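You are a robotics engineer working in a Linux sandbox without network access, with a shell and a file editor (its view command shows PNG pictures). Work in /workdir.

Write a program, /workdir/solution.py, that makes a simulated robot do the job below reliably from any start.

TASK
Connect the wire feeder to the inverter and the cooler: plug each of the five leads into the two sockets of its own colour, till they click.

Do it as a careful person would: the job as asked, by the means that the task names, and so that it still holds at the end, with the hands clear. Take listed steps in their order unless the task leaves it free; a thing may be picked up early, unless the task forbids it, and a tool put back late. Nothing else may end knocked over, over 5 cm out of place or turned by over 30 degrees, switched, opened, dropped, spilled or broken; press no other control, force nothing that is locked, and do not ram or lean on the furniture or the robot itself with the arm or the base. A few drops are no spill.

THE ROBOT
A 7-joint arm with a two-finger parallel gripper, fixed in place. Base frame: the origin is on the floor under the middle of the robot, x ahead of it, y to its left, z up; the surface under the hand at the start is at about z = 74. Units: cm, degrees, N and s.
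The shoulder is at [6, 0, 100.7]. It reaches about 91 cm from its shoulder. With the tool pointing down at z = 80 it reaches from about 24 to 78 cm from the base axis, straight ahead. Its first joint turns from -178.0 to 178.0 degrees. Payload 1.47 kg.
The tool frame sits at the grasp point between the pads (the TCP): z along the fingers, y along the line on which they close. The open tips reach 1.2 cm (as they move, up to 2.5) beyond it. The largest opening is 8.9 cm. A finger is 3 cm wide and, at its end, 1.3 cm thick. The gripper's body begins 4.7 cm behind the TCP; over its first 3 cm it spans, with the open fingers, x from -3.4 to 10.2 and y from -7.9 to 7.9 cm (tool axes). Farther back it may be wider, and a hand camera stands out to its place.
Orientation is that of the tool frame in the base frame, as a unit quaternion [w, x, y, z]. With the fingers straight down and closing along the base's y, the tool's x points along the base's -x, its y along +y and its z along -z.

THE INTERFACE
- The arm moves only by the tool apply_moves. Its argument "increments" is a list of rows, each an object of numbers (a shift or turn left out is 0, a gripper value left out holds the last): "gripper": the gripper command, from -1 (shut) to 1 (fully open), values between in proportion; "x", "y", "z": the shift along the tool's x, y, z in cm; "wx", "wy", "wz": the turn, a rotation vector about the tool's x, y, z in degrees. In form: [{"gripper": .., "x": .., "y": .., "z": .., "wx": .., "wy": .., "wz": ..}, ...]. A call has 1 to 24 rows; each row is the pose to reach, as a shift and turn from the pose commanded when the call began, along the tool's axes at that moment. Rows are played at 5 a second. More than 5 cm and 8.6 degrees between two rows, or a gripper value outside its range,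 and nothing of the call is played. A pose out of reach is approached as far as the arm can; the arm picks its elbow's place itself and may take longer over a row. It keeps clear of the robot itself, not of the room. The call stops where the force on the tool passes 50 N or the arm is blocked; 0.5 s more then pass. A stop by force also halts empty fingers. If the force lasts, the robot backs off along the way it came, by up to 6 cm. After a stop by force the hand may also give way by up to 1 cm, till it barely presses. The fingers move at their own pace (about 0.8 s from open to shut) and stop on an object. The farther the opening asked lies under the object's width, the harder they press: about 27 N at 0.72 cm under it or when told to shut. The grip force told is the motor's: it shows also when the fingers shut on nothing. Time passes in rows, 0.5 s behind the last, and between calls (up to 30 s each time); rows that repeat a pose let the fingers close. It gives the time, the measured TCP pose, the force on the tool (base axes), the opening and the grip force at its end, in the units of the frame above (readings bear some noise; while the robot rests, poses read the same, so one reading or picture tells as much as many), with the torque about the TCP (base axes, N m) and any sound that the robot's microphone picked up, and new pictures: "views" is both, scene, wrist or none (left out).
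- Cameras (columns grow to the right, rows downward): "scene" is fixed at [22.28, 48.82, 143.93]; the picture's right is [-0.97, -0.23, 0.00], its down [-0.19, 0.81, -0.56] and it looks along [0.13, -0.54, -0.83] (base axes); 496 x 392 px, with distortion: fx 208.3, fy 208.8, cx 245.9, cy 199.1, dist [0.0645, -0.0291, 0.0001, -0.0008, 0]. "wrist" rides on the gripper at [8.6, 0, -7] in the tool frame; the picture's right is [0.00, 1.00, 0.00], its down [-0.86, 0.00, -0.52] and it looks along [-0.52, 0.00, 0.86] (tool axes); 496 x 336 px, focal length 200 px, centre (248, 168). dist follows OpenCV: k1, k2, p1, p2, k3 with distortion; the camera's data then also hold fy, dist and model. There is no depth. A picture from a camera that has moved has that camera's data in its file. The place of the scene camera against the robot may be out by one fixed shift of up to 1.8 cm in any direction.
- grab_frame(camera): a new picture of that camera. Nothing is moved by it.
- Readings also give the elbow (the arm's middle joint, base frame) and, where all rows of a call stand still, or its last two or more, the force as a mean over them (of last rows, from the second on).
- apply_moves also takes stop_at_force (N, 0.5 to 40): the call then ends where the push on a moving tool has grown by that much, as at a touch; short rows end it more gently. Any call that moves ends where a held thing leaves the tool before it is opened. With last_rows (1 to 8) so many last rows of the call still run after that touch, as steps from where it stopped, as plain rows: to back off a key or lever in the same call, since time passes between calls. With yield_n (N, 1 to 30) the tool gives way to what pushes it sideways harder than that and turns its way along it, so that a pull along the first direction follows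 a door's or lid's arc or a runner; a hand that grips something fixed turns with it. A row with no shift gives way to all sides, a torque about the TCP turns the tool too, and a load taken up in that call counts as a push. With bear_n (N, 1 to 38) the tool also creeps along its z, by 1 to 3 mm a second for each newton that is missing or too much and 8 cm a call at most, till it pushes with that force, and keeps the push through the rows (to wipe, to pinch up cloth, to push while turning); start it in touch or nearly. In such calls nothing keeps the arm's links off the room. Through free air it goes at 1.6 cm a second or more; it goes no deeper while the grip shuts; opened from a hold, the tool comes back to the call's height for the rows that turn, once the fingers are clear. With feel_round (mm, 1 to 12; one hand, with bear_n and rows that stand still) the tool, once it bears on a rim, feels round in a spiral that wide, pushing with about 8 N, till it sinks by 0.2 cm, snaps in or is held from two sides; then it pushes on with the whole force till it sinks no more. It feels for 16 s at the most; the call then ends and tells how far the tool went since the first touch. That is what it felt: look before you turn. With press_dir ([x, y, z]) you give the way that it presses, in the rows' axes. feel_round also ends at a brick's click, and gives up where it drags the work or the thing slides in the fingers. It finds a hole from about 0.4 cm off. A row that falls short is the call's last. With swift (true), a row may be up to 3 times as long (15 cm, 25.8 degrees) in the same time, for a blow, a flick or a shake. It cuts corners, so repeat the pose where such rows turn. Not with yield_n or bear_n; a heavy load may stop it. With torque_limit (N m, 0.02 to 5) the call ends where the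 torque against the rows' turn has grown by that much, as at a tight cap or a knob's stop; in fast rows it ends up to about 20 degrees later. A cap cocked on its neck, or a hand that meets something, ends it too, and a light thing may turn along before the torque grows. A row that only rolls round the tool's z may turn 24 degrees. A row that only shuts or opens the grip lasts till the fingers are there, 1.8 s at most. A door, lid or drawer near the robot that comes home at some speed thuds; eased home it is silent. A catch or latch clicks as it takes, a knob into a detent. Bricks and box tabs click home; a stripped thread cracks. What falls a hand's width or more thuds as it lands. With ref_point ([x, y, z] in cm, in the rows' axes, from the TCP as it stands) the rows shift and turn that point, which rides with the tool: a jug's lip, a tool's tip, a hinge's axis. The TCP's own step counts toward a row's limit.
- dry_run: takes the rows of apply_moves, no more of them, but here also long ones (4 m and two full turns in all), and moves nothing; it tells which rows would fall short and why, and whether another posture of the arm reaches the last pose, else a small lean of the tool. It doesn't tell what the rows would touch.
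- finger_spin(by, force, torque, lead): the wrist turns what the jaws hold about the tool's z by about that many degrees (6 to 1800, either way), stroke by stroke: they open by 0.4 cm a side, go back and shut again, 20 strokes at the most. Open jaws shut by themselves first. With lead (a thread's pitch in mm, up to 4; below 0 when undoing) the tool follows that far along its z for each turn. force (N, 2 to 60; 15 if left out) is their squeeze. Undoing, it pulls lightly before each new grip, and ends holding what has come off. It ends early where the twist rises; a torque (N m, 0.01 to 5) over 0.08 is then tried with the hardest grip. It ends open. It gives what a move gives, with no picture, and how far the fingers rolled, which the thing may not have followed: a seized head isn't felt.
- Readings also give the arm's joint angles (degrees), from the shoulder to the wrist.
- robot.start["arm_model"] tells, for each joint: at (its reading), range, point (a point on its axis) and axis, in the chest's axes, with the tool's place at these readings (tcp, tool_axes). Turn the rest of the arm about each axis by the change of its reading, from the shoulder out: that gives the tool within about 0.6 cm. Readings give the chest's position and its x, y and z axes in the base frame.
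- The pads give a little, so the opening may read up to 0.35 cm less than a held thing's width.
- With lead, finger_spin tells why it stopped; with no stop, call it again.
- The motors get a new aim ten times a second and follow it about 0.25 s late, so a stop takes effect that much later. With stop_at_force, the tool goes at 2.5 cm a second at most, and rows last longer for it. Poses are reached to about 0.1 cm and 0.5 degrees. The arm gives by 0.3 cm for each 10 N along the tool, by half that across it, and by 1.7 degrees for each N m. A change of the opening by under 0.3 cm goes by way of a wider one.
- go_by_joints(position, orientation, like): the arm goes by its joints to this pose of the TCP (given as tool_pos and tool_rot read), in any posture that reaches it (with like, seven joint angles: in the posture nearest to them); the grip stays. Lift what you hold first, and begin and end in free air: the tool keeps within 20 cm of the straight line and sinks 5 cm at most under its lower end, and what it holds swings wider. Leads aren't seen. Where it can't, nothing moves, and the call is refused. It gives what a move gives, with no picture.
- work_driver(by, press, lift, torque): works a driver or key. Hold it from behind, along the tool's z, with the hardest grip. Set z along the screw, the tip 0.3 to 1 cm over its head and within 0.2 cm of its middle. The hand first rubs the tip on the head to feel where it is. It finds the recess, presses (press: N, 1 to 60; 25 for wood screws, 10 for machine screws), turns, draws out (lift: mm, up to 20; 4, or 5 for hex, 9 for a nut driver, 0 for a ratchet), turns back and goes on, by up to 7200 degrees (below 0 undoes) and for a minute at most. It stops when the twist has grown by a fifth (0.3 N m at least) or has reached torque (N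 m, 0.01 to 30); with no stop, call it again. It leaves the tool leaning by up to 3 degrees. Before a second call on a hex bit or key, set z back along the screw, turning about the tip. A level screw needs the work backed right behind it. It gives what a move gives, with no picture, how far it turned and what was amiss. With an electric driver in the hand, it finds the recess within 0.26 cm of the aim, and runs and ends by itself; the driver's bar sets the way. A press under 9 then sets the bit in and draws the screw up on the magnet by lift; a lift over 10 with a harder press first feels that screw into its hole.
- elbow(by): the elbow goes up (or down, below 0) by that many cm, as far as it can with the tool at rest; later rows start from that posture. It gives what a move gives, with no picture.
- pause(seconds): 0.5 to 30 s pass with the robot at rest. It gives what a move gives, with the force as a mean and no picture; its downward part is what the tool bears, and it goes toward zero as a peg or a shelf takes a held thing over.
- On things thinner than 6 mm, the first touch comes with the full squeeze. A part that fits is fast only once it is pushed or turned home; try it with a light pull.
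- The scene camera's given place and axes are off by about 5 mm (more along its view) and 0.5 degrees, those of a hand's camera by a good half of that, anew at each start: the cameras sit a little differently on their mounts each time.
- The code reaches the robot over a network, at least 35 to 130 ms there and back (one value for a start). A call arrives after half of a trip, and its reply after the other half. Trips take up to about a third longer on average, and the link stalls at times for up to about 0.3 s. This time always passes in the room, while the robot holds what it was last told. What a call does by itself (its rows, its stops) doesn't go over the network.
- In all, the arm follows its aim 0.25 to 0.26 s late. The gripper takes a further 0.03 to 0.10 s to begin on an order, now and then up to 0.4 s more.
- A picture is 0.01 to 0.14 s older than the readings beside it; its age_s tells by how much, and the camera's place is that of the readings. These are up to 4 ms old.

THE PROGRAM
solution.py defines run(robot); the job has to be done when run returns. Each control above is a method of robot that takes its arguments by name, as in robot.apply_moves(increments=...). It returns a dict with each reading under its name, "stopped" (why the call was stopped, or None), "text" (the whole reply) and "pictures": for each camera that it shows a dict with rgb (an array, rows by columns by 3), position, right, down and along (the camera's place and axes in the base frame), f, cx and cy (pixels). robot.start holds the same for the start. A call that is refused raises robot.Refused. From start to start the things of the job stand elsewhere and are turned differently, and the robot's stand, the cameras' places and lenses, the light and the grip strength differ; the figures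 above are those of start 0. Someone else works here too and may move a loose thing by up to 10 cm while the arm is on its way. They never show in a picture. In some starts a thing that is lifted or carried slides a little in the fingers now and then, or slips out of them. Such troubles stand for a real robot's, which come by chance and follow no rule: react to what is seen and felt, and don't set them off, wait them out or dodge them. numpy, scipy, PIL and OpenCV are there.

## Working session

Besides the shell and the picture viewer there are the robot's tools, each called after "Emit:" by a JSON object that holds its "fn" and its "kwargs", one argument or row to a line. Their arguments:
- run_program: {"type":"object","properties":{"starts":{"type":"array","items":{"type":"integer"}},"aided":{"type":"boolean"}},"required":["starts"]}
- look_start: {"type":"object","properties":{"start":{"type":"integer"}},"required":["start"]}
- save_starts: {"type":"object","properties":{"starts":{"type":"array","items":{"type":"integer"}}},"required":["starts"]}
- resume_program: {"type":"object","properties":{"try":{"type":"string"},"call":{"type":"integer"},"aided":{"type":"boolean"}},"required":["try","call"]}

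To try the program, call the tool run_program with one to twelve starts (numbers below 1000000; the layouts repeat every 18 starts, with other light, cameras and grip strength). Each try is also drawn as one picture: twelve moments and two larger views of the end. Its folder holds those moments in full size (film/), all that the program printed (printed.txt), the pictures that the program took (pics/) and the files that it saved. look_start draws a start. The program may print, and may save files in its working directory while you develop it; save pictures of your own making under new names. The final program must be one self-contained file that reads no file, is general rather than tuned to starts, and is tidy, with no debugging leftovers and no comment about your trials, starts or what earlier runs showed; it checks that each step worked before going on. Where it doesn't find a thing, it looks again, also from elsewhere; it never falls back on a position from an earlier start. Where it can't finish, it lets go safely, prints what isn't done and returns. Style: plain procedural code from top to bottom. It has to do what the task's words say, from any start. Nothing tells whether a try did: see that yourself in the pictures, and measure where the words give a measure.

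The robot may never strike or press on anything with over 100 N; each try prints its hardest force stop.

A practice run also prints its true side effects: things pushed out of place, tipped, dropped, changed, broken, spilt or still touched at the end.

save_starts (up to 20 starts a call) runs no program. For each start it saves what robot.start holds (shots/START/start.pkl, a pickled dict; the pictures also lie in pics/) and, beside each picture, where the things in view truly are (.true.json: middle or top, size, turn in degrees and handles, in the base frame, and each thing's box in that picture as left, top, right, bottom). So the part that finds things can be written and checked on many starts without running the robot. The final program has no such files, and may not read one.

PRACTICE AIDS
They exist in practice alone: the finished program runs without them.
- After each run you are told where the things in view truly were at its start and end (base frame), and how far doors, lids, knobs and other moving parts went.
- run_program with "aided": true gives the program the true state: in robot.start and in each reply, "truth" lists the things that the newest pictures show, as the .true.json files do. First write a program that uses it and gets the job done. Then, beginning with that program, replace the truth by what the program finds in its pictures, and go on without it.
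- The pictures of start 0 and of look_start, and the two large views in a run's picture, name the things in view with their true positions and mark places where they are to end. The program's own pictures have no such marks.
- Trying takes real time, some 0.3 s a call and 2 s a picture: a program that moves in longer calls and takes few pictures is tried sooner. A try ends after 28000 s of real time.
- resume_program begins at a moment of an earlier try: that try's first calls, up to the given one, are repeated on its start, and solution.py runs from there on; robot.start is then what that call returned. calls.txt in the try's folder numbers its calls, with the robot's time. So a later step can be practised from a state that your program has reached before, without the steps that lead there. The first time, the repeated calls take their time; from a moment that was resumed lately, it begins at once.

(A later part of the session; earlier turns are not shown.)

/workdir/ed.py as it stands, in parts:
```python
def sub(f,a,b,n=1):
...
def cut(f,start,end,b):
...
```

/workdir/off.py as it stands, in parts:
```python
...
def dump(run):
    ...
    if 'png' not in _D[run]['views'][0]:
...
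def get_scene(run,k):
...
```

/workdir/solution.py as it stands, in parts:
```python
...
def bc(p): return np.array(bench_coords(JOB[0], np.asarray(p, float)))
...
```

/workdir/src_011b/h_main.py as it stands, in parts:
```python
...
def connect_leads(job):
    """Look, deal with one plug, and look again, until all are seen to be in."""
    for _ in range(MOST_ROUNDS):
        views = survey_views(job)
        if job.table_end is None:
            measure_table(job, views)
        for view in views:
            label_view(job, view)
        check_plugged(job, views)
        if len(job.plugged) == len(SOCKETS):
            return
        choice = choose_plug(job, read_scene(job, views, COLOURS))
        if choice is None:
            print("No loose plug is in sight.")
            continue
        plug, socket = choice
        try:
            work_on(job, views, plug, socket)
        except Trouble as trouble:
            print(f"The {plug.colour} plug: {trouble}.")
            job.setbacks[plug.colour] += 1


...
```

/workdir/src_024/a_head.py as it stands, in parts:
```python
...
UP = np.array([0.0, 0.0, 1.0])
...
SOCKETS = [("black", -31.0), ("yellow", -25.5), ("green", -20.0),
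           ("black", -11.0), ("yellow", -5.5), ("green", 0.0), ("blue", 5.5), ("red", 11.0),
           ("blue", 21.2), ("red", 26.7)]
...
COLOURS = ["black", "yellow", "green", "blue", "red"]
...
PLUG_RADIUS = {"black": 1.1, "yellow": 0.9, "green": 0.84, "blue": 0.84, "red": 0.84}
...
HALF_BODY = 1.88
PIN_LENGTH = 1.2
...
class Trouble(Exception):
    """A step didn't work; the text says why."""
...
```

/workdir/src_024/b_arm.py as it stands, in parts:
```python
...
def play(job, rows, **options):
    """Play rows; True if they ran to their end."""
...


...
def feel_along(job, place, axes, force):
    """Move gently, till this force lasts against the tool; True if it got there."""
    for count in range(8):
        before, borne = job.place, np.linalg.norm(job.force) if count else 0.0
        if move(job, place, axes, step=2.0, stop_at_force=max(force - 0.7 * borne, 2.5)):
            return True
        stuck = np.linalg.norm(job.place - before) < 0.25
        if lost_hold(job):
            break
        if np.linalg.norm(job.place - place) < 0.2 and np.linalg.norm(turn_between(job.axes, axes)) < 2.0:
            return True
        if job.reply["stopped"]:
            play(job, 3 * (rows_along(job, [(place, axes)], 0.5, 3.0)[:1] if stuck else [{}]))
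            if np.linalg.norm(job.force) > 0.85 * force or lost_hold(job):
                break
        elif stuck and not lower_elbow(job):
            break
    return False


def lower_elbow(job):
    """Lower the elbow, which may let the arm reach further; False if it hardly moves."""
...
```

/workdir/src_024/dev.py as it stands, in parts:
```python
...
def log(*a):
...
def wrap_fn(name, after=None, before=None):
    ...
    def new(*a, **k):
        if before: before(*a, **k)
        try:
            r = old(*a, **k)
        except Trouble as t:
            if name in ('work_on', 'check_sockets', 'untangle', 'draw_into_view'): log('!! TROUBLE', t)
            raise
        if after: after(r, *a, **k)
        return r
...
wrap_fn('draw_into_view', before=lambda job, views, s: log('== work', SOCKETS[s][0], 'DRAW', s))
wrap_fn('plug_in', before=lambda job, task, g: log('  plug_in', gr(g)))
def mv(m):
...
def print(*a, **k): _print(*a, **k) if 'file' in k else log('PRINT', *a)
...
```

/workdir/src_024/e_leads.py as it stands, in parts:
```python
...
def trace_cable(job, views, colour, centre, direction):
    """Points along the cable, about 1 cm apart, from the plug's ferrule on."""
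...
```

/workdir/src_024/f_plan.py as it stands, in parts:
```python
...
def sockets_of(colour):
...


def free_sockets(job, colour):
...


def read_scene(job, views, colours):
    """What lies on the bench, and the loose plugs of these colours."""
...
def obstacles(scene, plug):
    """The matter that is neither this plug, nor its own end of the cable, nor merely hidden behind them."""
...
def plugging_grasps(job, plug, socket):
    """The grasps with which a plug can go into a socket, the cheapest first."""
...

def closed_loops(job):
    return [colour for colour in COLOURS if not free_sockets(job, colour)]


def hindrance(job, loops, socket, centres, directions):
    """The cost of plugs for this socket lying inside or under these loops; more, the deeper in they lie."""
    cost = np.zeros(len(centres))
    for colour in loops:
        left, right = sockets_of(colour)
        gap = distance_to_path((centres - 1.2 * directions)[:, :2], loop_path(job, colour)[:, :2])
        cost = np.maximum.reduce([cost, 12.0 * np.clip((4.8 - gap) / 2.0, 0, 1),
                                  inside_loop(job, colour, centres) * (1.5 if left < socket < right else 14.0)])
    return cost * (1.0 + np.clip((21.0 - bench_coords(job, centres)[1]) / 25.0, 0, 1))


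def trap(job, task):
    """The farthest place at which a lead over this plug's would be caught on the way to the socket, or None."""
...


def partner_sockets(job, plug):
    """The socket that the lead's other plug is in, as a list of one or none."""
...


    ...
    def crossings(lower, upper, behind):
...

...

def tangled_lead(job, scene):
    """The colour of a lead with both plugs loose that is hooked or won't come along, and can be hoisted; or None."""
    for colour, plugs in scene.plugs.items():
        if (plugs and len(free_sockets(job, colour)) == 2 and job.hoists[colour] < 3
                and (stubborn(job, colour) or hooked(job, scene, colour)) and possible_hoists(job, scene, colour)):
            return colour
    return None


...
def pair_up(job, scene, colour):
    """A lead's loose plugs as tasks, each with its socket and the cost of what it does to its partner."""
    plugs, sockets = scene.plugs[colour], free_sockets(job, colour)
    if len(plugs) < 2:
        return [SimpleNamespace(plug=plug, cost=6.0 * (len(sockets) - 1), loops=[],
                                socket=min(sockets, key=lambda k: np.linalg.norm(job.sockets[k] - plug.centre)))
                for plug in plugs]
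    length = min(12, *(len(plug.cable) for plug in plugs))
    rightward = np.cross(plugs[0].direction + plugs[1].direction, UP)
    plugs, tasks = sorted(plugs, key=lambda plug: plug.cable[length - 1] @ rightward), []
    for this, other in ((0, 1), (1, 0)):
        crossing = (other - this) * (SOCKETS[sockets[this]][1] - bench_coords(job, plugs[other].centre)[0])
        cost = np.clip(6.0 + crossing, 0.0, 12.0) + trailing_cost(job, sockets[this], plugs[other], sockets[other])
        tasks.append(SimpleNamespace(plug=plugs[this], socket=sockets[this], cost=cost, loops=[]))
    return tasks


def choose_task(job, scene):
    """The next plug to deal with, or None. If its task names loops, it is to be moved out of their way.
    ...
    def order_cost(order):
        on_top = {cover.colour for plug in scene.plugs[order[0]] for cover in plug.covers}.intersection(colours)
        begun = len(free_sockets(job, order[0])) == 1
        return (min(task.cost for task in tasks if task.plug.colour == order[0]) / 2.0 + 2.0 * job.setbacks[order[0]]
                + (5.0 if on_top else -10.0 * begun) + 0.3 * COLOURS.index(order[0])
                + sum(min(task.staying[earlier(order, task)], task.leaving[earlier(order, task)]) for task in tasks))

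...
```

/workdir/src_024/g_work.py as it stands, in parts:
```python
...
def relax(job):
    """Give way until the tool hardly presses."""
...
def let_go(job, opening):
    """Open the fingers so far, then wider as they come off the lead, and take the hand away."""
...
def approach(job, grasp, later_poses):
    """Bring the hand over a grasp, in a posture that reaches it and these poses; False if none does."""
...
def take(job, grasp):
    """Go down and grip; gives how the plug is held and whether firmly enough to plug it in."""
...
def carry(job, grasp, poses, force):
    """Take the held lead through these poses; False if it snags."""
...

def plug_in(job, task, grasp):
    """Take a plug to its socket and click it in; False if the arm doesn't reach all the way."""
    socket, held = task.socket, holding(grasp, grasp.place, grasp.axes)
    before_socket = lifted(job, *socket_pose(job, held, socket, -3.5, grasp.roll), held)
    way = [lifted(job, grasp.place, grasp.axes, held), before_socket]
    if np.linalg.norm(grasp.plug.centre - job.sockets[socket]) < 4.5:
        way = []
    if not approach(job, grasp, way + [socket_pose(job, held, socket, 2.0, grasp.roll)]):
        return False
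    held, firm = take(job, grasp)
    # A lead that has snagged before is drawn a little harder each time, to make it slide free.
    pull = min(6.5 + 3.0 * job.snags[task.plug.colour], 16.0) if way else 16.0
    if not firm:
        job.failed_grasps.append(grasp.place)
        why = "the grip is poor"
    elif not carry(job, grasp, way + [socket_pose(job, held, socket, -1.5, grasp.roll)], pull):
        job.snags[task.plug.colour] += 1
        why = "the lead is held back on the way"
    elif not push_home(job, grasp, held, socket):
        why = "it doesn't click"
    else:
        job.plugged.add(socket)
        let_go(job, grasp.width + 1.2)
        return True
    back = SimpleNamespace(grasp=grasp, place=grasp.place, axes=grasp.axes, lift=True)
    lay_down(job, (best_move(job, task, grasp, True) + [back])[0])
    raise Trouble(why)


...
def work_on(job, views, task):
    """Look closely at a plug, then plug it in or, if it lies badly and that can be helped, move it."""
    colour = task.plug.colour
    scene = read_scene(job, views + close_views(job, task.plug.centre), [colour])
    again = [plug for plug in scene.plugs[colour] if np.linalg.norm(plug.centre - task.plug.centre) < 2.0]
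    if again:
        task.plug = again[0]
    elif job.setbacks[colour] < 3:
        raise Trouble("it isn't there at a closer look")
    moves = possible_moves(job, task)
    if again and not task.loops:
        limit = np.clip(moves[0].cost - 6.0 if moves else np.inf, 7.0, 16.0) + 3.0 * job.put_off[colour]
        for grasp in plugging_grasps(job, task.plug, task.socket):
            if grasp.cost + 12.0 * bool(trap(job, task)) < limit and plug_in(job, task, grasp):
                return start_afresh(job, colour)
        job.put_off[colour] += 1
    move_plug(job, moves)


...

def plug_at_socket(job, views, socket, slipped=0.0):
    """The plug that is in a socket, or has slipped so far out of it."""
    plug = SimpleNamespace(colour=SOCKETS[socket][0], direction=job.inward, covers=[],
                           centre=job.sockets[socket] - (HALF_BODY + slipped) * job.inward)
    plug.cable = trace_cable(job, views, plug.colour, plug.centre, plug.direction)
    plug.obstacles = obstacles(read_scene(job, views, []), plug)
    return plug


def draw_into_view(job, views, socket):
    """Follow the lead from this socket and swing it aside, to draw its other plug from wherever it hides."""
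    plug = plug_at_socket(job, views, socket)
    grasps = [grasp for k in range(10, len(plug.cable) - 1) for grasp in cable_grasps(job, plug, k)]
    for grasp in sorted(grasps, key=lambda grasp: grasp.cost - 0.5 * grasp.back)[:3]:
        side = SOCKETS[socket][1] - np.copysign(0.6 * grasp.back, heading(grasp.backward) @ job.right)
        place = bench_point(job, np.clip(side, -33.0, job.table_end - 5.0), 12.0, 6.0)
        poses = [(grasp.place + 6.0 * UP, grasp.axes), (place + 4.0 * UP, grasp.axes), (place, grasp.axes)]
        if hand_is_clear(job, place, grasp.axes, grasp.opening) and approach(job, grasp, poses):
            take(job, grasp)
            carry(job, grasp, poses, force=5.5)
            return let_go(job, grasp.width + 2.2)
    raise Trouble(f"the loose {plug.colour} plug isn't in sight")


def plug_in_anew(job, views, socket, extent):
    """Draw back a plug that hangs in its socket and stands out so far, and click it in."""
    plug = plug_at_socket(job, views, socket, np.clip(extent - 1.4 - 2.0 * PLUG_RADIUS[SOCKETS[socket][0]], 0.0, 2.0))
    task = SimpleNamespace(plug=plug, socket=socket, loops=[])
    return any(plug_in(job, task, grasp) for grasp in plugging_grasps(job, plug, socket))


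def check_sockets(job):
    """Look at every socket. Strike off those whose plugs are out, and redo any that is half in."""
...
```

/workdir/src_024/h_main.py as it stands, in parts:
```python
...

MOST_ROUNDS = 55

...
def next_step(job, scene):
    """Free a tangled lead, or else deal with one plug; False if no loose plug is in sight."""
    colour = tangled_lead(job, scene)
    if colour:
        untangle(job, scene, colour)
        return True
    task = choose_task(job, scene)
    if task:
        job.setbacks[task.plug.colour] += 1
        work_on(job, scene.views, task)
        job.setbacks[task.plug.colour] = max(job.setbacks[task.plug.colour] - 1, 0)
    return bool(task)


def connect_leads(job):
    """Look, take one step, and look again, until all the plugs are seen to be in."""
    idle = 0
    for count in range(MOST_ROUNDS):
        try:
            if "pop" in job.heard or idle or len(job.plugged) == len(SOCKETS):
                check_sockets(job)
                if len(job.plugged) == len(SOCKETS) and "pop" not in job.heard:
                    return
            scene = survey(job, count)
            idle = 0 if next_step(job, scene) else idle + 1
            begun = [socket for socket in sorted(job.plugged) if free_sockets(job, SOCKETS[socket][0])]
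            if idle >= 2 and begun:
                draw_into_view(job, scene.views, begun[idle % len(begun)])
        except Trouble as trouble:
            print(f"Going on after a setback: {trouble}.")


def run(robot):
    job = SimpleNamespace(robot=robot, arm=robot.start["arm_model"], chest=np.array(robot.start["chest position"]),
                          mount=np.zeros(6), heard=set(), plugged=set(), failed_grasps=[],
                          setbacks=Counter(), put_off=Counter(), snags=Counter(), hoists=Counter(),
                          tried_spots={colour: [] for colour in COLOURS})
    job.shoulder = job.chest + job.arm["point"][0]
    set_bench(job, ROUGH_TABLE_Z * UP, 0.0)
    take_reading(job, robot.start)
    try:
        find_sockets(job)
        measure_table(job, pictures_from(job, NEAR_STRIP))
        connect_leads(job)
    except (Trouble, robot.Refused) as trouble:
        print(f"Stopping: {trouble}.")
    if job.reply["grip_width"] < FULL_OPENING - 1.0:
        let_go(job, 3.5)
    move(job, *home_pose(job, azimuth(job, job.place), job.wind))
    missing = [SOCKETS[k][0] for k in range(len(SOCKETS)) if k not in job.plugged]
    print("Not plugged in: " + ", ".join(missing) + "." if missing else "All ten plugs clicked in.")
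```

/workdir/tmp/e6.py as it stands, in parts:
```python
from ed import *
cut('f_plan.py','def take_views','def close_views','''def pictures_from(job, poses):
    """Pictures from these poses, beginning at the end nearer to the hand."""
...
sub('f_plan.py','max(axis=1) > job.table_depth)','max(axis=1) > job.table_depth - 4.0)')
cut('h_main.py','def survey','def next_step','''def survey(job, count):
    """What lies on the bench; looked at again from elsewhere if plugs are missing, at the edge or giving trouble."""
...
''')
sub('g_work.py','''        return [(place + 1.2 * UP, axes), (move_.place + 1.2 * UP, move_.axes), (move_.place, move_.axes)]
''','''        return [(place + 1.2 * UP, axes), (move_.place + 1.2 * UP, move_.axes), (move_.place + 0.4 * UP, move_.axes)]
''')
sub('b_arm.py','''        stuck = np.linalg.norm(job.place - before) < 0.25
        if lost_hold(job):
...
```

View /workdir/tmp/a.png

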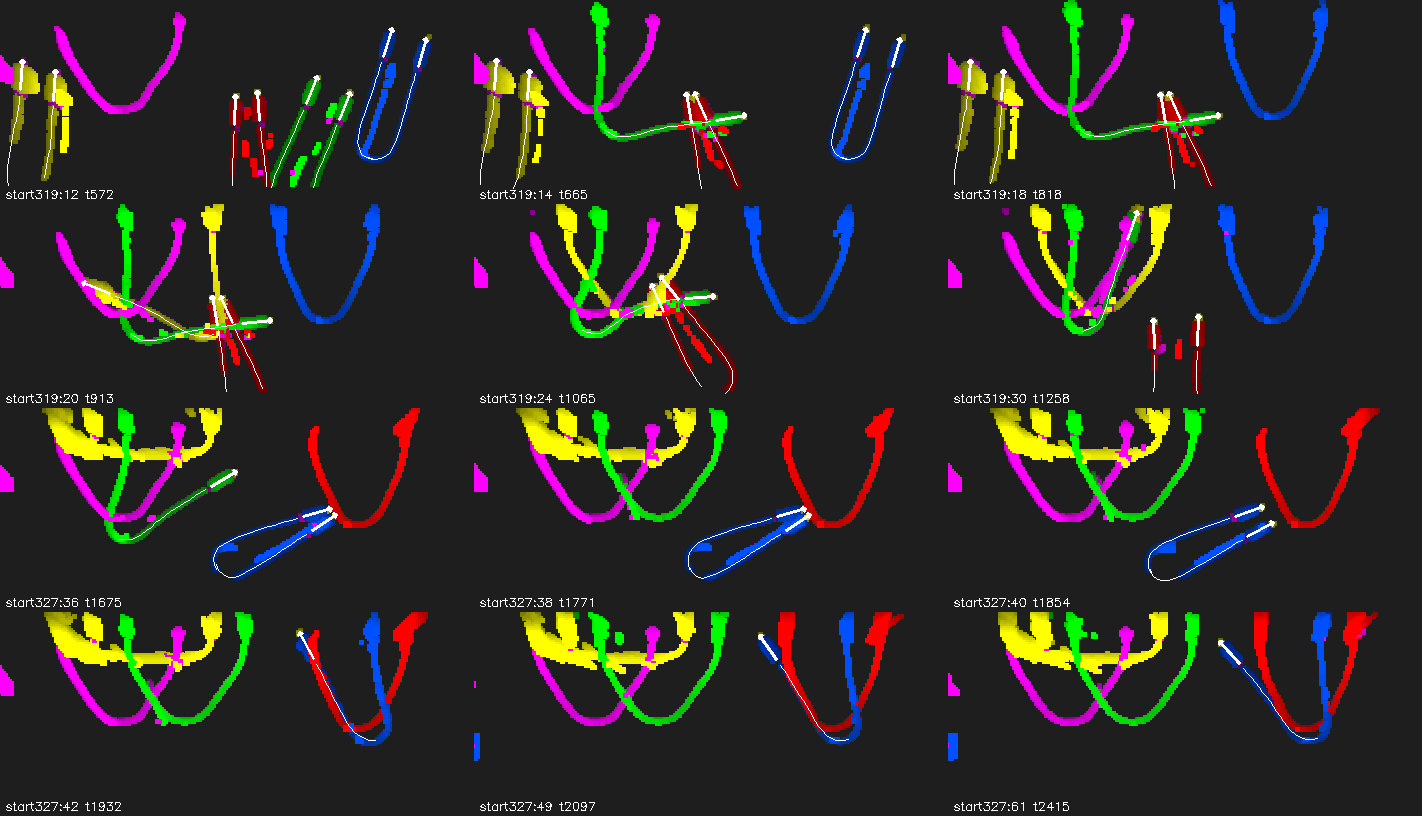

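```bash
cd /workdir; cat ed.py; cat > tmp/e1.py <<'E'
from ed import *
# note which plugs may have been knocked
sub('b_arm.py','''        elif stuck and not lower_elbow(job):
            break
    return False
''','''        elif stuck and not lower_elbow(job):
            break
    reach = np.inf if np.linalg.norm(job.force) > 6.0 else 12.0
    job.knocked.update(socket for socket in job.plugged if np.linalg.norm(job.sockets[socket] - job.place) < reach)
    return False
''')
sub('b_arm.py','''    """Move gently, till this force lasts against the tool; True if it got there."""''',
'''    """Move gently, till this force lasts against the tool; True if it got there.

    If not, the plugs that it may have loosened are noted.
    """''')
sub('f_plan.py','''def closed_loops(job):
''','''def overlap(colour, other):
    """Whether two leads cross when both are in."""
    return sockets_of(colour)[0] < sockets_of(other)[1] and sockets_of(other)[0] < sockets_of(colour)[1]


def begun_leads(job):
    return [colour for colour in COLOURS if len(free_sockets(job, colour)) == 1]


def closed_loops(job):
''')
sub('f_plan.py','''    left, right = sockets_of(colour)
    apart = [other for other in closed_loops(job) if sockets_of(other)[0] > right or sockets_of(other)[1] < left]
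    begun = [other for other in COLOURS if len(free_sockets(job, other)) == 1]
    return (any(crossings(colour, other, 6.5) for other in apart)
            or any(np.linalg.norm(under - over) > 3.0 for other in begun
''','''    return (any(crossings(colour, other, 6.5) for other in closed_loops(job) if not overlap(colour, other))
            or any(np.linalg.norm(under - over) > 3.0 for other in begun_leads(job)
''')
sub('f_plan.py','''def tangled_lead(job, scene):''','''def hopeless(job, task):
    """Whether a lead's second plug is so caught that the first had better come out again."""
    colour = task.plug.colour
    return (colour in begun_leads(job) and sum(job.undone[socket] for socket in sockets_of(colour)) < 3
            and (job.snags[colour] >= 2 or (job.put_off[colour] + job.setbacks[colour] >= 5 and task.cost > 9.0)))


def tangled_lead(job, scene):''')
sub('f_plan.py','''        tasks.append(SimpleNamespace(plug=plugs[this], socket=sockets[this], cost=cost, loops=[]))
''','''        cost += 10.0 * (job.undone[sockets[this]] > job.undone[sockets[other]])
        tasks.append(SimpleNamespace(plug=plugs[this], socket=sockets[this], cost=cost, loops=[]))
''')
sub('f_plan.py','''        begun = len(free_sockets(job, order[0])) == 1
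        return (min(task.cost for task in tasks if task.plug.colour == order[0]) / 2.0 + 2.0 * job.setbacks[order[0]]
                + (5.0 if on_top else -10.0 * begun) + 0.3 * COLOURS.index(order[0])
''','''        begun = begun_leads(job)
        buried = sum(later in begun and overlap(sooner, later) for sooner, later in combinations(order, 2))
        return (min(task.cost for task in tasks if task.plug.colour == order[0]) / 2.0 + 2.0 * job.setbacks[order[0]]
                + (5.0 if on_top else -10.0 * (order[0] in begun)) + 6.0 * buried + 0.3 * COLOURS.index(order[0])
''')
sub('g_work.py','''def plug_in(job, task, grasp):''','''def seated_grasp(job, grasp, held, socket):
    """The grasp with which the plug that has just clicked in can be taken again, well clear of its socket's rim."""
    relax(job)
    depth = (job.place + job.axes @ held.tip - job.sockets[socket]) @ job.inward
    place = job.place - (depth - PIN_LENGTH + max(1.1 - grasp.back, 0.0)) * job.inward
    return SimpleNamespace(plug=plug_at_socket(job, socket), place=place, axes=job.axes, wind=grasp.wind,
                           width=grasp.width, opening=grasp.width + 1.2, on_body=True)


def plug_in(job, task, grasp):''')
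sub('g_work.py','''        job.plugged.add(socket)
        let_go''','''        job.plugged.add(socket)
        job.seats[socket] = seated_grasp(job, grasp, held, socket)
        let_go''')
sub('g_work.py','''        for grasp in plugging_grasps(job, task.plug, task.socket):
            if grasp.cost + 12.0 * bool(trap(job, task)) < limit and plug_in(job, task, grasp):
''','''        limit = min(limit - 12.0, 7.0) if trap(job, task) else min(limit, 13.5)
        for grasp in plugging_grasps(job, task.plug, task.socket):
            if grasp.cost < limit and plug_in(job, task, grasp):
''')
cut('g_work.py','def plug_at_socket(','def draw_into_view(','''def plug_at_socket(job, socket, slipped=0.0):
    """The plug that is in a socket, or has slipped so far out of it."""
    return SimpleNamespace(colour=SOCKETS[socket][0], direction=job.inward, covers=[],
                           centre=job.sockets[socket] - (HALF_BODY + slipped) * job.inward)


def with_surroundings(job, views, plug):
    """This plug, with its cable and what lies around it as these views show them."""
    plug.cable = trace_cable(job, views, plug.colour, plug.centre, plug.direction)
    plug.obstacles = obstacles(read_scene(job, views, []), plug)
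    return plug


def take_seated(job, socket):
    """Grip the plug in a socket as it was held when it went in; gives the grasp."""
    grasp = job.seats[socket]
    if not approach(job, grasp, []):
        raise Trouble(f"the hand can't get at the seated {grasp.plug.colour} plug")
    take(job, grasp)
    return grasp


def unplug(job, socket):
    """Pull a plug out and lay it down before its socket, so that its lead can be hoisted free and begun anew."""
    job.undone[socket] += 1
    grasp = take_seated(job, socket)
    carry(job, grasp, [(job.place - 2.5 * job.inward, job.axes)], force=24.0)
    if "pop" in job.heard:
        job.plugged.remove(socket)
        job.hoists[grasp.plug.colour] = 0
        before = job.place - 3.0 * job.inward
        carry(job, grasp, [(before, job.axes), (before - 3.5 * UP, job.axes)], force=5.0)
    let_go(job, grasp.opening)


def press_again(job):
    """Press home once more every plug that may have been loosened."""
    for socket in sorted(job.knocked & job.plugged):
        try:
            grasp = take_seated(job, socket)
            play(job, [{}] * 10, bear_n=18.0, press_dir=(job.inward @ job.axes).tolist())
            let_go(job, grasp.opening)
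        except Trouble as trouble:
            print(f"A plug couldn't be pressed again: {trouble}.")
    job.knocked.clear()


''')
sub('g_work.py','''    plug = plug_at_socket(job, views, socket)
''','''    plug = with_surroundings(job, views, plug_at_socket(job, socket))
''')
sub('g_work.py','''    plug = plug_at_socket(job, views, socket, np.clip(extent - 1.4 - 2.0 * PLUG_RADIUS[SOCKETS[socket][0]], 0.0, 2.0))
''','''    slipped = np.clip(extent - 1.4 - 2.0 * PLUG_RADIUS[SOCKETS[socket][0]], 0.0, 2.0)
    plug = with_surroundings(job, views, plug_at_socket(job, socket, slipped))
''')
sub('h_main.py','MOST_ROUNDS = 55','MOST_ROUNDS = 75')
sub('h_main.py','''    if task:
        job.setbacks''','''    if task and hopeless(job, task):
        unplug(job, *partner_sockets(job, task.plug))
    elif task:
        job.setbacks''')
sub('h_main.py','''            if "pop" in job.heard or idle or len(job.plugged) == len(SOCKETS):
                check_sockets(job)
                if len(job.plugged) == len(SOCKETS) and "pop" not in job.heard:
                    return
''','''            if len(job.plugged) == len(SOCKETS):
                press_again(job)
            if "pop" in job.heard or idle or len(job.plugged) == len(SOCKETS):
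                check_sockets(job)
                if len(job.plugged) == len(SOCKETS) and "pop" not in job.heard:
                    return
''')
sub('h_main.py','''heard=set(), plugged=set(), failed_grasps=[],
                          setbacks=Counter(), put_off=Counter(), snags=Counter(), hoists=Counter(),
''','''heard=set(), plugged=set(), knocked=set(), seats={}, failed_grasps=[],
                          setbacks=Counter(), put_off=Counter(), snags=Counter(), hoists=Counter(), undone=Counter(),
''')
sub('dev.py',"('work_on', 'check_sockets', 'untangle', 'draw_into_view')","('work_on', 'check_sockets', 'untangle', 'draw_into_view', 'unplug')")
sub('dev.py',"wrap_fn('plug_in', ","""wrap_fn('unplug', before=lambda job, s: log('== work', SOCKETS[s][0], 'UNPLUG', s))
wrap_fn('press_again', before=lambda job: log('== work REPRESS', sorted(job.knocked & job.plugged)))
wrap_fn('plug_in', """)
E
PYTHONPATH=.:$PYTHONPATH python3 tmp/e1.py; cat build.sh; cat off.py | head -40
```

```text
def sub(f,a,b,n=1):
    s=open('/workdir/src/'+f).read(); assert s.count(a)==n or (n==0 and a in s),(f,a,s.count(a)); open('/workdir/src/'+f,'w').write(s.replace(a,b))
def cut(f,start,end,b):
    s=open('/workdir/src/'+f).read(); i=s.index(start); j=s.index(end,i) if end else len(s); open('/workdir/src/'+f,'w').write(s[:i]+b+s[j:])
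#!/bin/sh
cd /workdir
if [ "$1" = final ]; then cat src/[a-z]_*.py > solution.py; else cat src/[a-z]_*.py src/dev.py > solution.py; fi
python -m pyflakes solution.py 2>/dev/null | head; python -m py_compile solution.py
import pickle,glob,time,sys
for f in sorted(glob.glob('/workdir/src/[a-z]_*.py')): exec(compile(open(f).read(),f,'exec'))
np.set_printoptions(precision=2, suppress=True, linewidth=200)
def load(e):
    job=SimpleNamespace(**e['job']); views=[]
    for v in e['views']:
        v=SimpleNamespace(**v); mount_camera(v,job.mount); colour_maps(v); views.append(v)
    return job,views
PAL={'black':(255,0,255),'yellow':(0,255,255),'green':(0,255,0),'blue':(255,80,0),'red':(0,0,255)}
def paint(v):
    o=sum(v.maps[c][...,None]*np.array(PAL[c]) for c in PAL)
    return np.clip(o,0,255).astype(np.uint8)
def grid(ims,cols):
    while len(ims)%cols: ims.append(ims[0]*0)
    return np.vstack([np.hstack(ims[r:r+cols]) for r in range(0,len(ims),cols)])
LP=np.array([(40,40,40),(255,0,255),(0,255,255),(0,255,0),(255,80,0),(0,0,255),(110,60,110),(150,150,150)],np.uint8)
_D={}
def dump(run):
    if run not in _D: _D.clear(); _D[run]=pickle.load(open(glob.glob(f'/workdir/runs/{run}/dump.pkl')[0],'rb'))
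    if 'png' not in _D[run]['views'][0]:
        for k in range(0,len(_D[run]['views']),100):
            for v,p in zip(_D[run]['views'][k:],pickle.load(open(f'/workdir/runs/{run}/png{k//100}.pkl','rb'))): v['png']=p
    return _D[run]
def get_view(run,n,job):
    v=SimpleNamespace(**dump(run)['views'][n]); v.rgb=cv2.imdecode(v.png,1); mount_camera(v,job.mount); colour_maps(v); return v
def get_scene(run,k):
    e=dump(run)['scenes'][k]; job=SimpleNamespace(**e['job'])
    views=[get_view(run,n,job) for n in e['views']]
    if not hasattr(job,'tried_spots'): job.tried_spots={c:[] for c in COLOURS}
    for k in ('setbacks','put_off','snags','hoists'):
        if not isinstance(getattr(job,k,None),Counter): setattr(job,k,Counter())
    if job.table_end>45: measure_table(job,views)
    for v in views: label_view(job,v)
    T=list({(t['name'],tuple(t['centre'])):t for v in views for t in (v.truth or []) if 'plug' in t['name']}.values())
    return job,views,e['colours'],T
def bright(v): return np.ascontiguousarray(np.clip(v.image**0.8*200,0,255).astype(np.uint8)[...,::-1])
def top(job,sc,K=12):
    im=np.full((34*K,84*K,3),30,np.uint8)
    def px(p):
        s,o,h=bench_coords(job,np.asarray(p)); return np.stack([(s+46)*K,o*K],-1).astype(np.int32)
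```

```bash
cd /workdir; cat > tmp/e2.py <<'E'
from ed import *
sub('g_work.py','''        job.hoists[grasp.plug.colour] = 0
''','''        job.snags[grasp.plug.colour], job.hoists[grasp.plug.colour] = 1, 0
''')
sub('h_main.py','''            if idle >= 2 and begun:
                draw_into_view(job, scene.views, begun[idle % len(begun)])
''','''            if idle >= 2 and begun and idle % 5:
                draw_into_view(job, scene.views, begun[idle % len(begun)])
            elif idle >= 2 and begun:
                unplug(job, begun[idle % len(begun)])
''')
sub('h_main.py','''begun = [socket for socket in sorted(job.plugged) if free_sockets(job, SOCKETS[socket][0])]''',
'''begun = [socket for socket in sorted(job.plugged) if SOCKETS[socket][0] in begun_leads(job)]''')
E
PYTHONPATH=.:$PYTHONPATH python3 tmp/e2.py; sed -i "s/for k in ('setbacks','put_off','snags','hoists'):/for k in ('setbacks','put_off','snags','hoists','undone'):/" off.py
cat > tmp/exp26.py <<'E'

_hopeless = hopeless
def hopeless(job, task):
    c = task.plug.colour
    return _hopeless(job, task) or (c in begun_leads(job) and c in ('green', 'blue') and not any(job.undone[s] for s in sockets_of(c)))
_press = press_again
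def press_again(job):
    log('knocked', sorted(job.knocked)); job.knocked |= job.plugged; _press(job)
def _tk(r, job, socket): log('  seated', socket, bc(job.place), 'planned', bc(r.place), 'F', job.force)
wrap_fn('take_seated', _tk)
wrap_fn('let_go', before=lambda job, o: log('    let go at', np.round(bc(job.place), 2).tolist(), 'F', job.force))
E
./build.sh; cat tmp/exp26.py >> solution.py; python -m py_compile solution.py; awk 'length>120' src/[a-z]_*.py; export OMP_NUM_THREADS=1; python3 pv.py 024_start319 665 818 913 024_start327 1771 1854 1932
```

```text
(no output)
```

View /workdir/tmp/a.png

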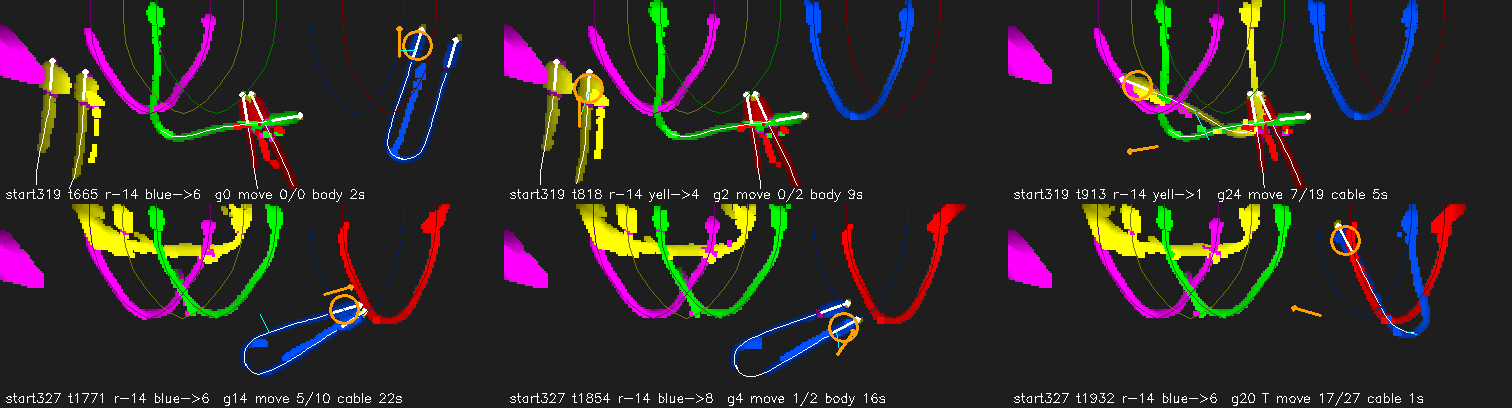

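```bash
cd /workdir; sed -i 's/+ 6.0 \* buried/+ 12.0 * buried/' src/f_plan.py; awk 'length>120' src/[a-z]_*.py; ./build.sh; cat tmp/exp26.py >> solution.py; python -m py_compile solution.py; OMP_NUM_THREADS=1 python3 - <<'E'
from off import *
run='024_start319'
k=[i for i,e in enumerate(dump(run)['scenes']) if len(e['colours'])==5 and e['clock']<=819][-1]
job,views,cols,T=get_scene(run,k); sc=read_scene(job,views,COLOURS); t=choose_task(job,sc); print(t.plug.colour,t.socket,t.cost,t.loops)
E
```

```text
yellow 4 3.6782803247751543 []
```

Emit:
{"fn": "run_program", "kwargs": {
  "starts": [13,3,1,8,7,9]
}}

```text
start 13: the program ran to its end; ended at 3114 s after 1761 calls; force stops 0; side effects: none; picture: runs/026_start13/film.png
truly, at the start (base frame, cm): yellow control lead middle [49.5, 24.5, 74.5]; yellow plug middle [61.5, 23.7, 74.9], turned -108.0 degrees; yellow plug middle [59.6, 18.0, 74.9], turned -108.0 degrees; black power lead middle [42.2, 4.3, 74.6]; black plug middle [53.2, -0.2, 75.1], turned -127.0 degrees; black plug middle [49.6, -5.0, 75.1], turned -127.0 degrees; red water hose middle [51.3, -12.6, 74.5]; red plug middle [63.2, -11.6, 74.8], turned -100.0 degrees; red plug middle [62.2, -17.6, 74.8], turned -100.0 degrees; green gas hose middle [41.6, -22.2, 74.5]; green plug middle [53.3, -25.0, 74.8], turned -118.0 degrees; green plug middle [50.5, -30.3, 74.8], turned -118.0 degrees; blue water hose middle [49.2, -37.1, 74.5]; blue plug middle [61.2, -37.6, 74.8], turned -107.0 degrees; blue plug middle [59.5, -43.4, 74.8], turned -107.0 degrees
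truly, at the end (base frame, cm): yellow control lead middle [56.2, 1.4, 78.1]; yellow plug middle [66.8, 11.5, 79.0], turned -90.0 degrees; yellow plug middle [66.8, -8.5, 79.0], turned -90.0 degrees; black power lead middle [56.3, 7.0, 77.6]; black plug middle [66.8, 16.9, 79.0], turned -88.0 degrees; black plug middle [66.8, -2.9, 79.0], turned -92.0 degrees; red water hose middle [55.8, -32.9, 77.5]; red plug middle [66.8, -25.1, 79.0], turned -89.0 degrees; green gas hose middle [56.2, -3.9, 78.0]; green plug middle [66.8, 5.9, 79.0], turned -89.0 degrees; green plug middle [66.8, -14.0, 79.0], turned -91.0 degrees; blue water hose middle [55.7, -27.4, 77.8]; blue plug middle [66.8, -19.5, 79.0], turned -90.0 degrees; brass tip holder middle [45.6, 33.0, 76.5], turned -90.0 degrees

start 3: the program ran to its end; ended at 3141 s after 1768 calls; force stops 0; side effects: none; picture: runs/026_start3/film.png
truly, at the start (base frame, cm): yellow control lead middle [42.1, 10.9, 74.5]; yellow plug middle [53.6, 14.5, 74.9], turned -87.0 degrees; yellow plug middle [53.9, 8.5, 74.9], turned -87.0 degrees; black power lead middle [45.1, 2.0, 74.6]; black plug middle [57.0, 1.9, 75.1], turned -105.0 degrees; black plug middle [55.5, -3.9, 75.1], turned -105.0 degrees; red water hose middle [42.9, -13.7, 74.5]; red plug middle [54.8, -12.2, 74.8], turned -97.0 degrees; red plug middle [54.1, -18.2, 74.8], turned -97.0 degrees; green gas hose middle [40.4, -34.8, 74.8]; green plug middle [48.1, -25.6, 74.8], turned -53.0 degrees; green plug middle [50.9, -29.5, 74.9], turned -50.0 degrees; blue water hose middle [45.0, -34.3, 75.3]; blue plug middle [54.1, -41.6, 75.0], turned -141.0 degrees; blue plug middle [52.4, -43.2, 74.9], turned -128.0 degrees
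truly, at the end (base frame, cm): yellow control lead middle [56.2, 1.6, 77.9]; yellow plug middle [66.8, 11.5, 79.0], turned -90.0 degrees; yellow plug middle [66.8, -8.5, 79.0], turned -91.0 degrees; black power lead middle [56.3, 7.0, 77.6]; black plug middle [66.8, 16.9, 79.0], turned -88.0 degrees; black plug middle [66.8, -2.9, 79.0], turned -92.0 degrees; red water hose middle [55.8, -32.9, 77.7]; red plug middle [66.8, -25.1, 79.0], turned -90.0 degrees; red plug middle [66.8, -40.7, 79.0], turned -91.0 degrees; green gas hose middle [56.2, -4.0, 78.1]; green plug middle [66.8, 5.9, 79.0], turned -89.0 degrees; green plug middle [66.8, -14.0, 79.0], turned -91.0 degrees; blue water hose middle [55.7, -27.4, 78.2]; blue plug middle [66.8, -35.2, 78.9], turned 89.0 degrees; blue plug middle [66.8, -19.6, 78.9], turned 91.0 degrees; brass tip holder middle [45.6, 33.0, 76.5], turned -90.0 degrees

start 1: the program ran to its end; ended at 2466 s after 1276 calls; force stops 0; side effects: none; picture: runs/026_start1/film.png
truly, at the start (base frame, cm): yellow control lead middle [35.9, 32.9, 74.4]; yellow plug middle [42.6, 38.6, 74.9], turned -32.0 degrees; yellow plug middle [47.7, 35.4, 74.9], turned -33.0 degrees; black power lead middle [34.5, 18.3, 74.8]; black plug middle [36.2, 30.0, 75.1], turned -24.0 degrees; black plug middle [42.1, 27.9, 75.1], turned -25.0 degrees; red water hose middle [36.5, 14.6, 74.6]; red plug middle [44.5, 22.9, 75.0], turned -57.0 degrees; red plug middle [46.4, 20.8, 74.8], turned -45.0 degrees; green gas hose middle [50.2, 13.0, 74.5]; green plug middle [54.8, 24.0, 74.8], turned -37.0 degrees; green plug middle [58.8, 21.3, 74.8], turned -33.0 degrees; blue water hose middle [57.1, 4.7, 74.5]; blue plug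 middle [65.6, 13.2, 74.8], turned -60.0 degrees; blue plug middle [68.6, 8.0, 74.8], turned -59.0 degrees
truly, at the end (base frame, cm): yellow control lead middle [38.4, 35.7, 76.8]; yellow plug middle [39.1, 48.3, 79.0], turned -44.0 degrees; yellow plug middle [53.3, 34.2, 79.1], turned -45.0 degrees; black power lead middle [34.8, 37.6, 77.7]; black plug middle [35.3, 52.1, 79.0], turned -41.0 degrees; black plug middle [49.3, 38.1, 78.9], turned -47.0 degrees; red water hose middle [62.6, 9.2, 77.7]; red plug middle [65.0, 22.5, 79.0], turned -44.0 degrees; green gas hose middle [42.6, 29.8, 78.1]; green plug middle [43.1, 44.4, 79.0], turned -43.0 degrees; green plug middle [57.1, 30.3, 79.0], turned -46.0 degrees; blue water hose middle [58.8, 13.0, 77.5]; blue plug middle [61.1, 26.4, 79.0], turned -45.0 degrees; brass tip holder middle [8.9, 48.5, 76.5], turned -45.0 degrees; gas diffuser middle [4.3, 53.1, 76.4], turned -45.0 degrees; insulator ring middle [0.1, 57.3, 75.8], turned -45.0 degrees

start 8: the program ran to its end; ended at 3944 s after 1924 calls; force stops 0; side effects: none; picture: runs/026_start8/film.png
truly, at the start (base frame, cm): yellow control lead middle [29.6, 40.6, 74.5]; yellow plug middle [30.0, 52.6, 74.9], turned -16.0 degrees; yellow plug middle [35.7, 50.9, 74.9], turned -16.0 degrees; black power lead middle [34.8, 32.9, 74.6]; black plug middle [37.6, 44.5, 75.1], turned -28.0 degrees; black plug middle [42.9, 41.7, 75.1], turned -28.0 degrees; red water hose middle [38.9, 21.6, 74.8]; red plug middle [44.0, 32.4, 74.9], turned -39.0 degrees; red plug middle [48.2, 28.9, 74.9], turned -37.0 degrees; green gas hose middle [47.2, 22.7, 74.5]; green plug middle [56.7, 29.9, 74.8], turned -68.0 degrees; green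 plug middle [59.1, 24.4, 74.8], turned -68.0 degrees; blue water hose middle [49.8, 5.2, 74.5]; blue plug middle [57.0, 14.8, 74.8], turned -52.0 degrees; blue plug middle [60.8, 10.1, 74.8], turned -51.0 degrees
truly, at the end (base frame, cm): yellow control lead middle [35.2, 44.6, 77.3]; yellow plug middle [35.6, 58.9, 79.0], turned -45.0 degrees; yellow plug middle [49.7, 44.8, 78.9], turned -44.0 degrees; black power lead middle [31.2, 48.2, 78.9]; black plug middle [45.8, 48.7, 79.0], turned 134.0 degrees; black plug middle [31.7, 62.7, 79.0], turned 137.0 degrees; red water hose middle [59.3, 19.7, 77.7]; red plug middle [61.4, 33.1, 79.0], turned -45.0 degrees; red plug middle [72.5, 22.0, 79.0], turned -46.0 degrees; green gas hose middle [39.1, 40.5, 78.1]; green plug middle [39.5, 55.0, 79.0], turned -44.0 degrees; green plug middle [53.6, 40.9, 79.0], turned -46.0 degrees; blue water hose middle [55.3, 23.6, 77.5]; blue plug middle [57.5, 37.0, 79.0], turned -44.0 degrees; blue plug middle [68.6, 25.9, 79.0], turned -45.0 degrees

start 7: the program ran to its end; ended at 2790 s after 1557 calls; force stops 2, the hardest at 50 N; side effects: none; picture: runs/026_start7/film.png
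truly, at the start (base frame, cm): yellow control lead middle [19.1, 37.5, 74.5]; yellow plug middle [27.0, 46.5, 74.9], turned -56.0 degrees; yellow plug middle [30.4, 41.6, 74.9], turned -56.0 degrees; black power lead middle [30.3, 35.0, 74.6]; black plug middle [40.8, 40.7, 75.1], turned -76.0 degrees; black plug middle [42.3, 34.9, 75.1], turned -76.0 degrees; red water hose middle [45.3, 18.2, 74.7]; red plug middle [51.0, 28.9, 74.8], turned -43.0 degrees; red plug middle [55.7, 24.1, 74.9], turned -45.0 degrees; green gas hose middle [46.9, 14.2, 74.7]; green plug middle [58.6, 16.2, 74.9], turned -95.0 degrees; green plug middle [58.5, 11.0, 74.8], turned -92.0 degrees; blue water hose middle [67.5, -2.4, 74.5]; blue plug middle [72.1, 8.7, 74.8], turned -37.0 degrees; blue plug middle [76.9, 5.1, 74.8], turned -37.0 degrees
truly, at the end (base frame, cm): yellow control lead middle [38.7, 33.7, 77.8]; yellow plug middle [39.1, 48.3, 78.9], turned -44.0 degrees; yellow plug middle [53.2, 34.2, 78.9], turned -46.0 degrees; black power lead middle [34.8, 37.6, 77.6]; black plug middle [35.3, 52.1, 79.0], turned -43.0 degrees; black plug middle [49.3, 38.1, 79.0], turned -47.0 degrees; red water hose middle [62.6, 9.2, 77.7]; red plug middle [65.0, 22.5, 79.0], turned -45.0 degrees; red plug middle [76.0, 11.4, 78.9], turned -46.0 degrees; green gas hose middle [42.5, 29.9, 78.2]; green plug middle [43.0, 44.4, 79.0], turned -44.0 degrees; green plug middle [57.1, 30.4, 79.0], turned -47.0 degrees; blue water hose middle [58.8, 13.0, 77.4]; blue plug middle [61.1, 26.4, 79.0], turned -44.0 degrees; blue plug middle [72.1, 15.3, 78.9], turned -46.0 degrees; brass tip holder middle [8.9, 48.5, 76.5], turned -45.0 degrees

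start 9: the program ran to its end; ended at 3790 s after 2235 calls; force stops 0; side effects: none; picture: runs/026_start9/film.png
truly, at the start (base frame, cm): yellow control lead middle [32.8, 6.4, 74.5]; yellow plug middle [45.1, 5.9, 74.9], turned -105.0 degrees; yellow plug middle [42.6, -0.2, 75.0], turned -109.0 degrees; black power lead middle [42.2, 2.3, 75.5]; black plug middle [54.0, 0.8, 75.2], turned -111.0 degrees; black plug middle [52.3, -3.9, 75.4], turned -106.0 degrees; red water hose middle [42.3, -16.0, 74.5]; red plug middle [52.9, -10.8, 74.8], turned -79.0 degrees; red plug middle [54.4, -16.6, 74.8], turned -79.0 degrees; green gas hose middle [36.1, -25.0, 74.7]; green plug middle [46.3, -30.1, 74.9], turned 72.0 degrees; green plug middle [44.2, -32.5, 75.1], turned 38.0 degrees; blue water hose middle [36.1, -44.0, 74.5]; blue plug middle [47.0, -39.1, 74.8], turned -80.0 degrees; blue plug middle [48.0, -45.0, 74.8], turned -80.0 degrees
truly, at the end (base frame, cm): yellow control lead middle [46.2, 1.6, 78.1]; yellow plug middle [56.8, 11.5, 79.0], turned -90.0 degrees; yellow plug middle [56.8, -8.5, 79.0], turned -90.0 degrees; black power lead middle [46.3, 6.9, 77.8]; black plug middle [56.8, 16.9, 79.0], turned -88.0 degrees; black plug middle [56.8, -3.0, 79.0], turned -92.0 degrees; red water hose middle [45.8, -32.9, 77.6]; red plug middle [56.8, -25.1, 79.0], turned -89.0 degrees; red plug middle [56.8, -40.8, 79.0], turned -90.0 degrees; green gas hose middle [46.3, -4.2, 80.1]; green plug middle [56.8, -14.0, 79.0], turned 89.0 degrees; green plug middle [56.8, 5.9, 79.0], turned 91.0 degrees; blue water hose middle [45.7, -27.5, 77.7]; blue plug middle [56.8, -19.6, 78.9], turned -90.0 degrees; blue plug middle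 [56.8, -35.2, 79.0], turned -91.0 degrees; brass tip holder middle [35.6, 33.0, 76.5], turned -90.0 degrees
```

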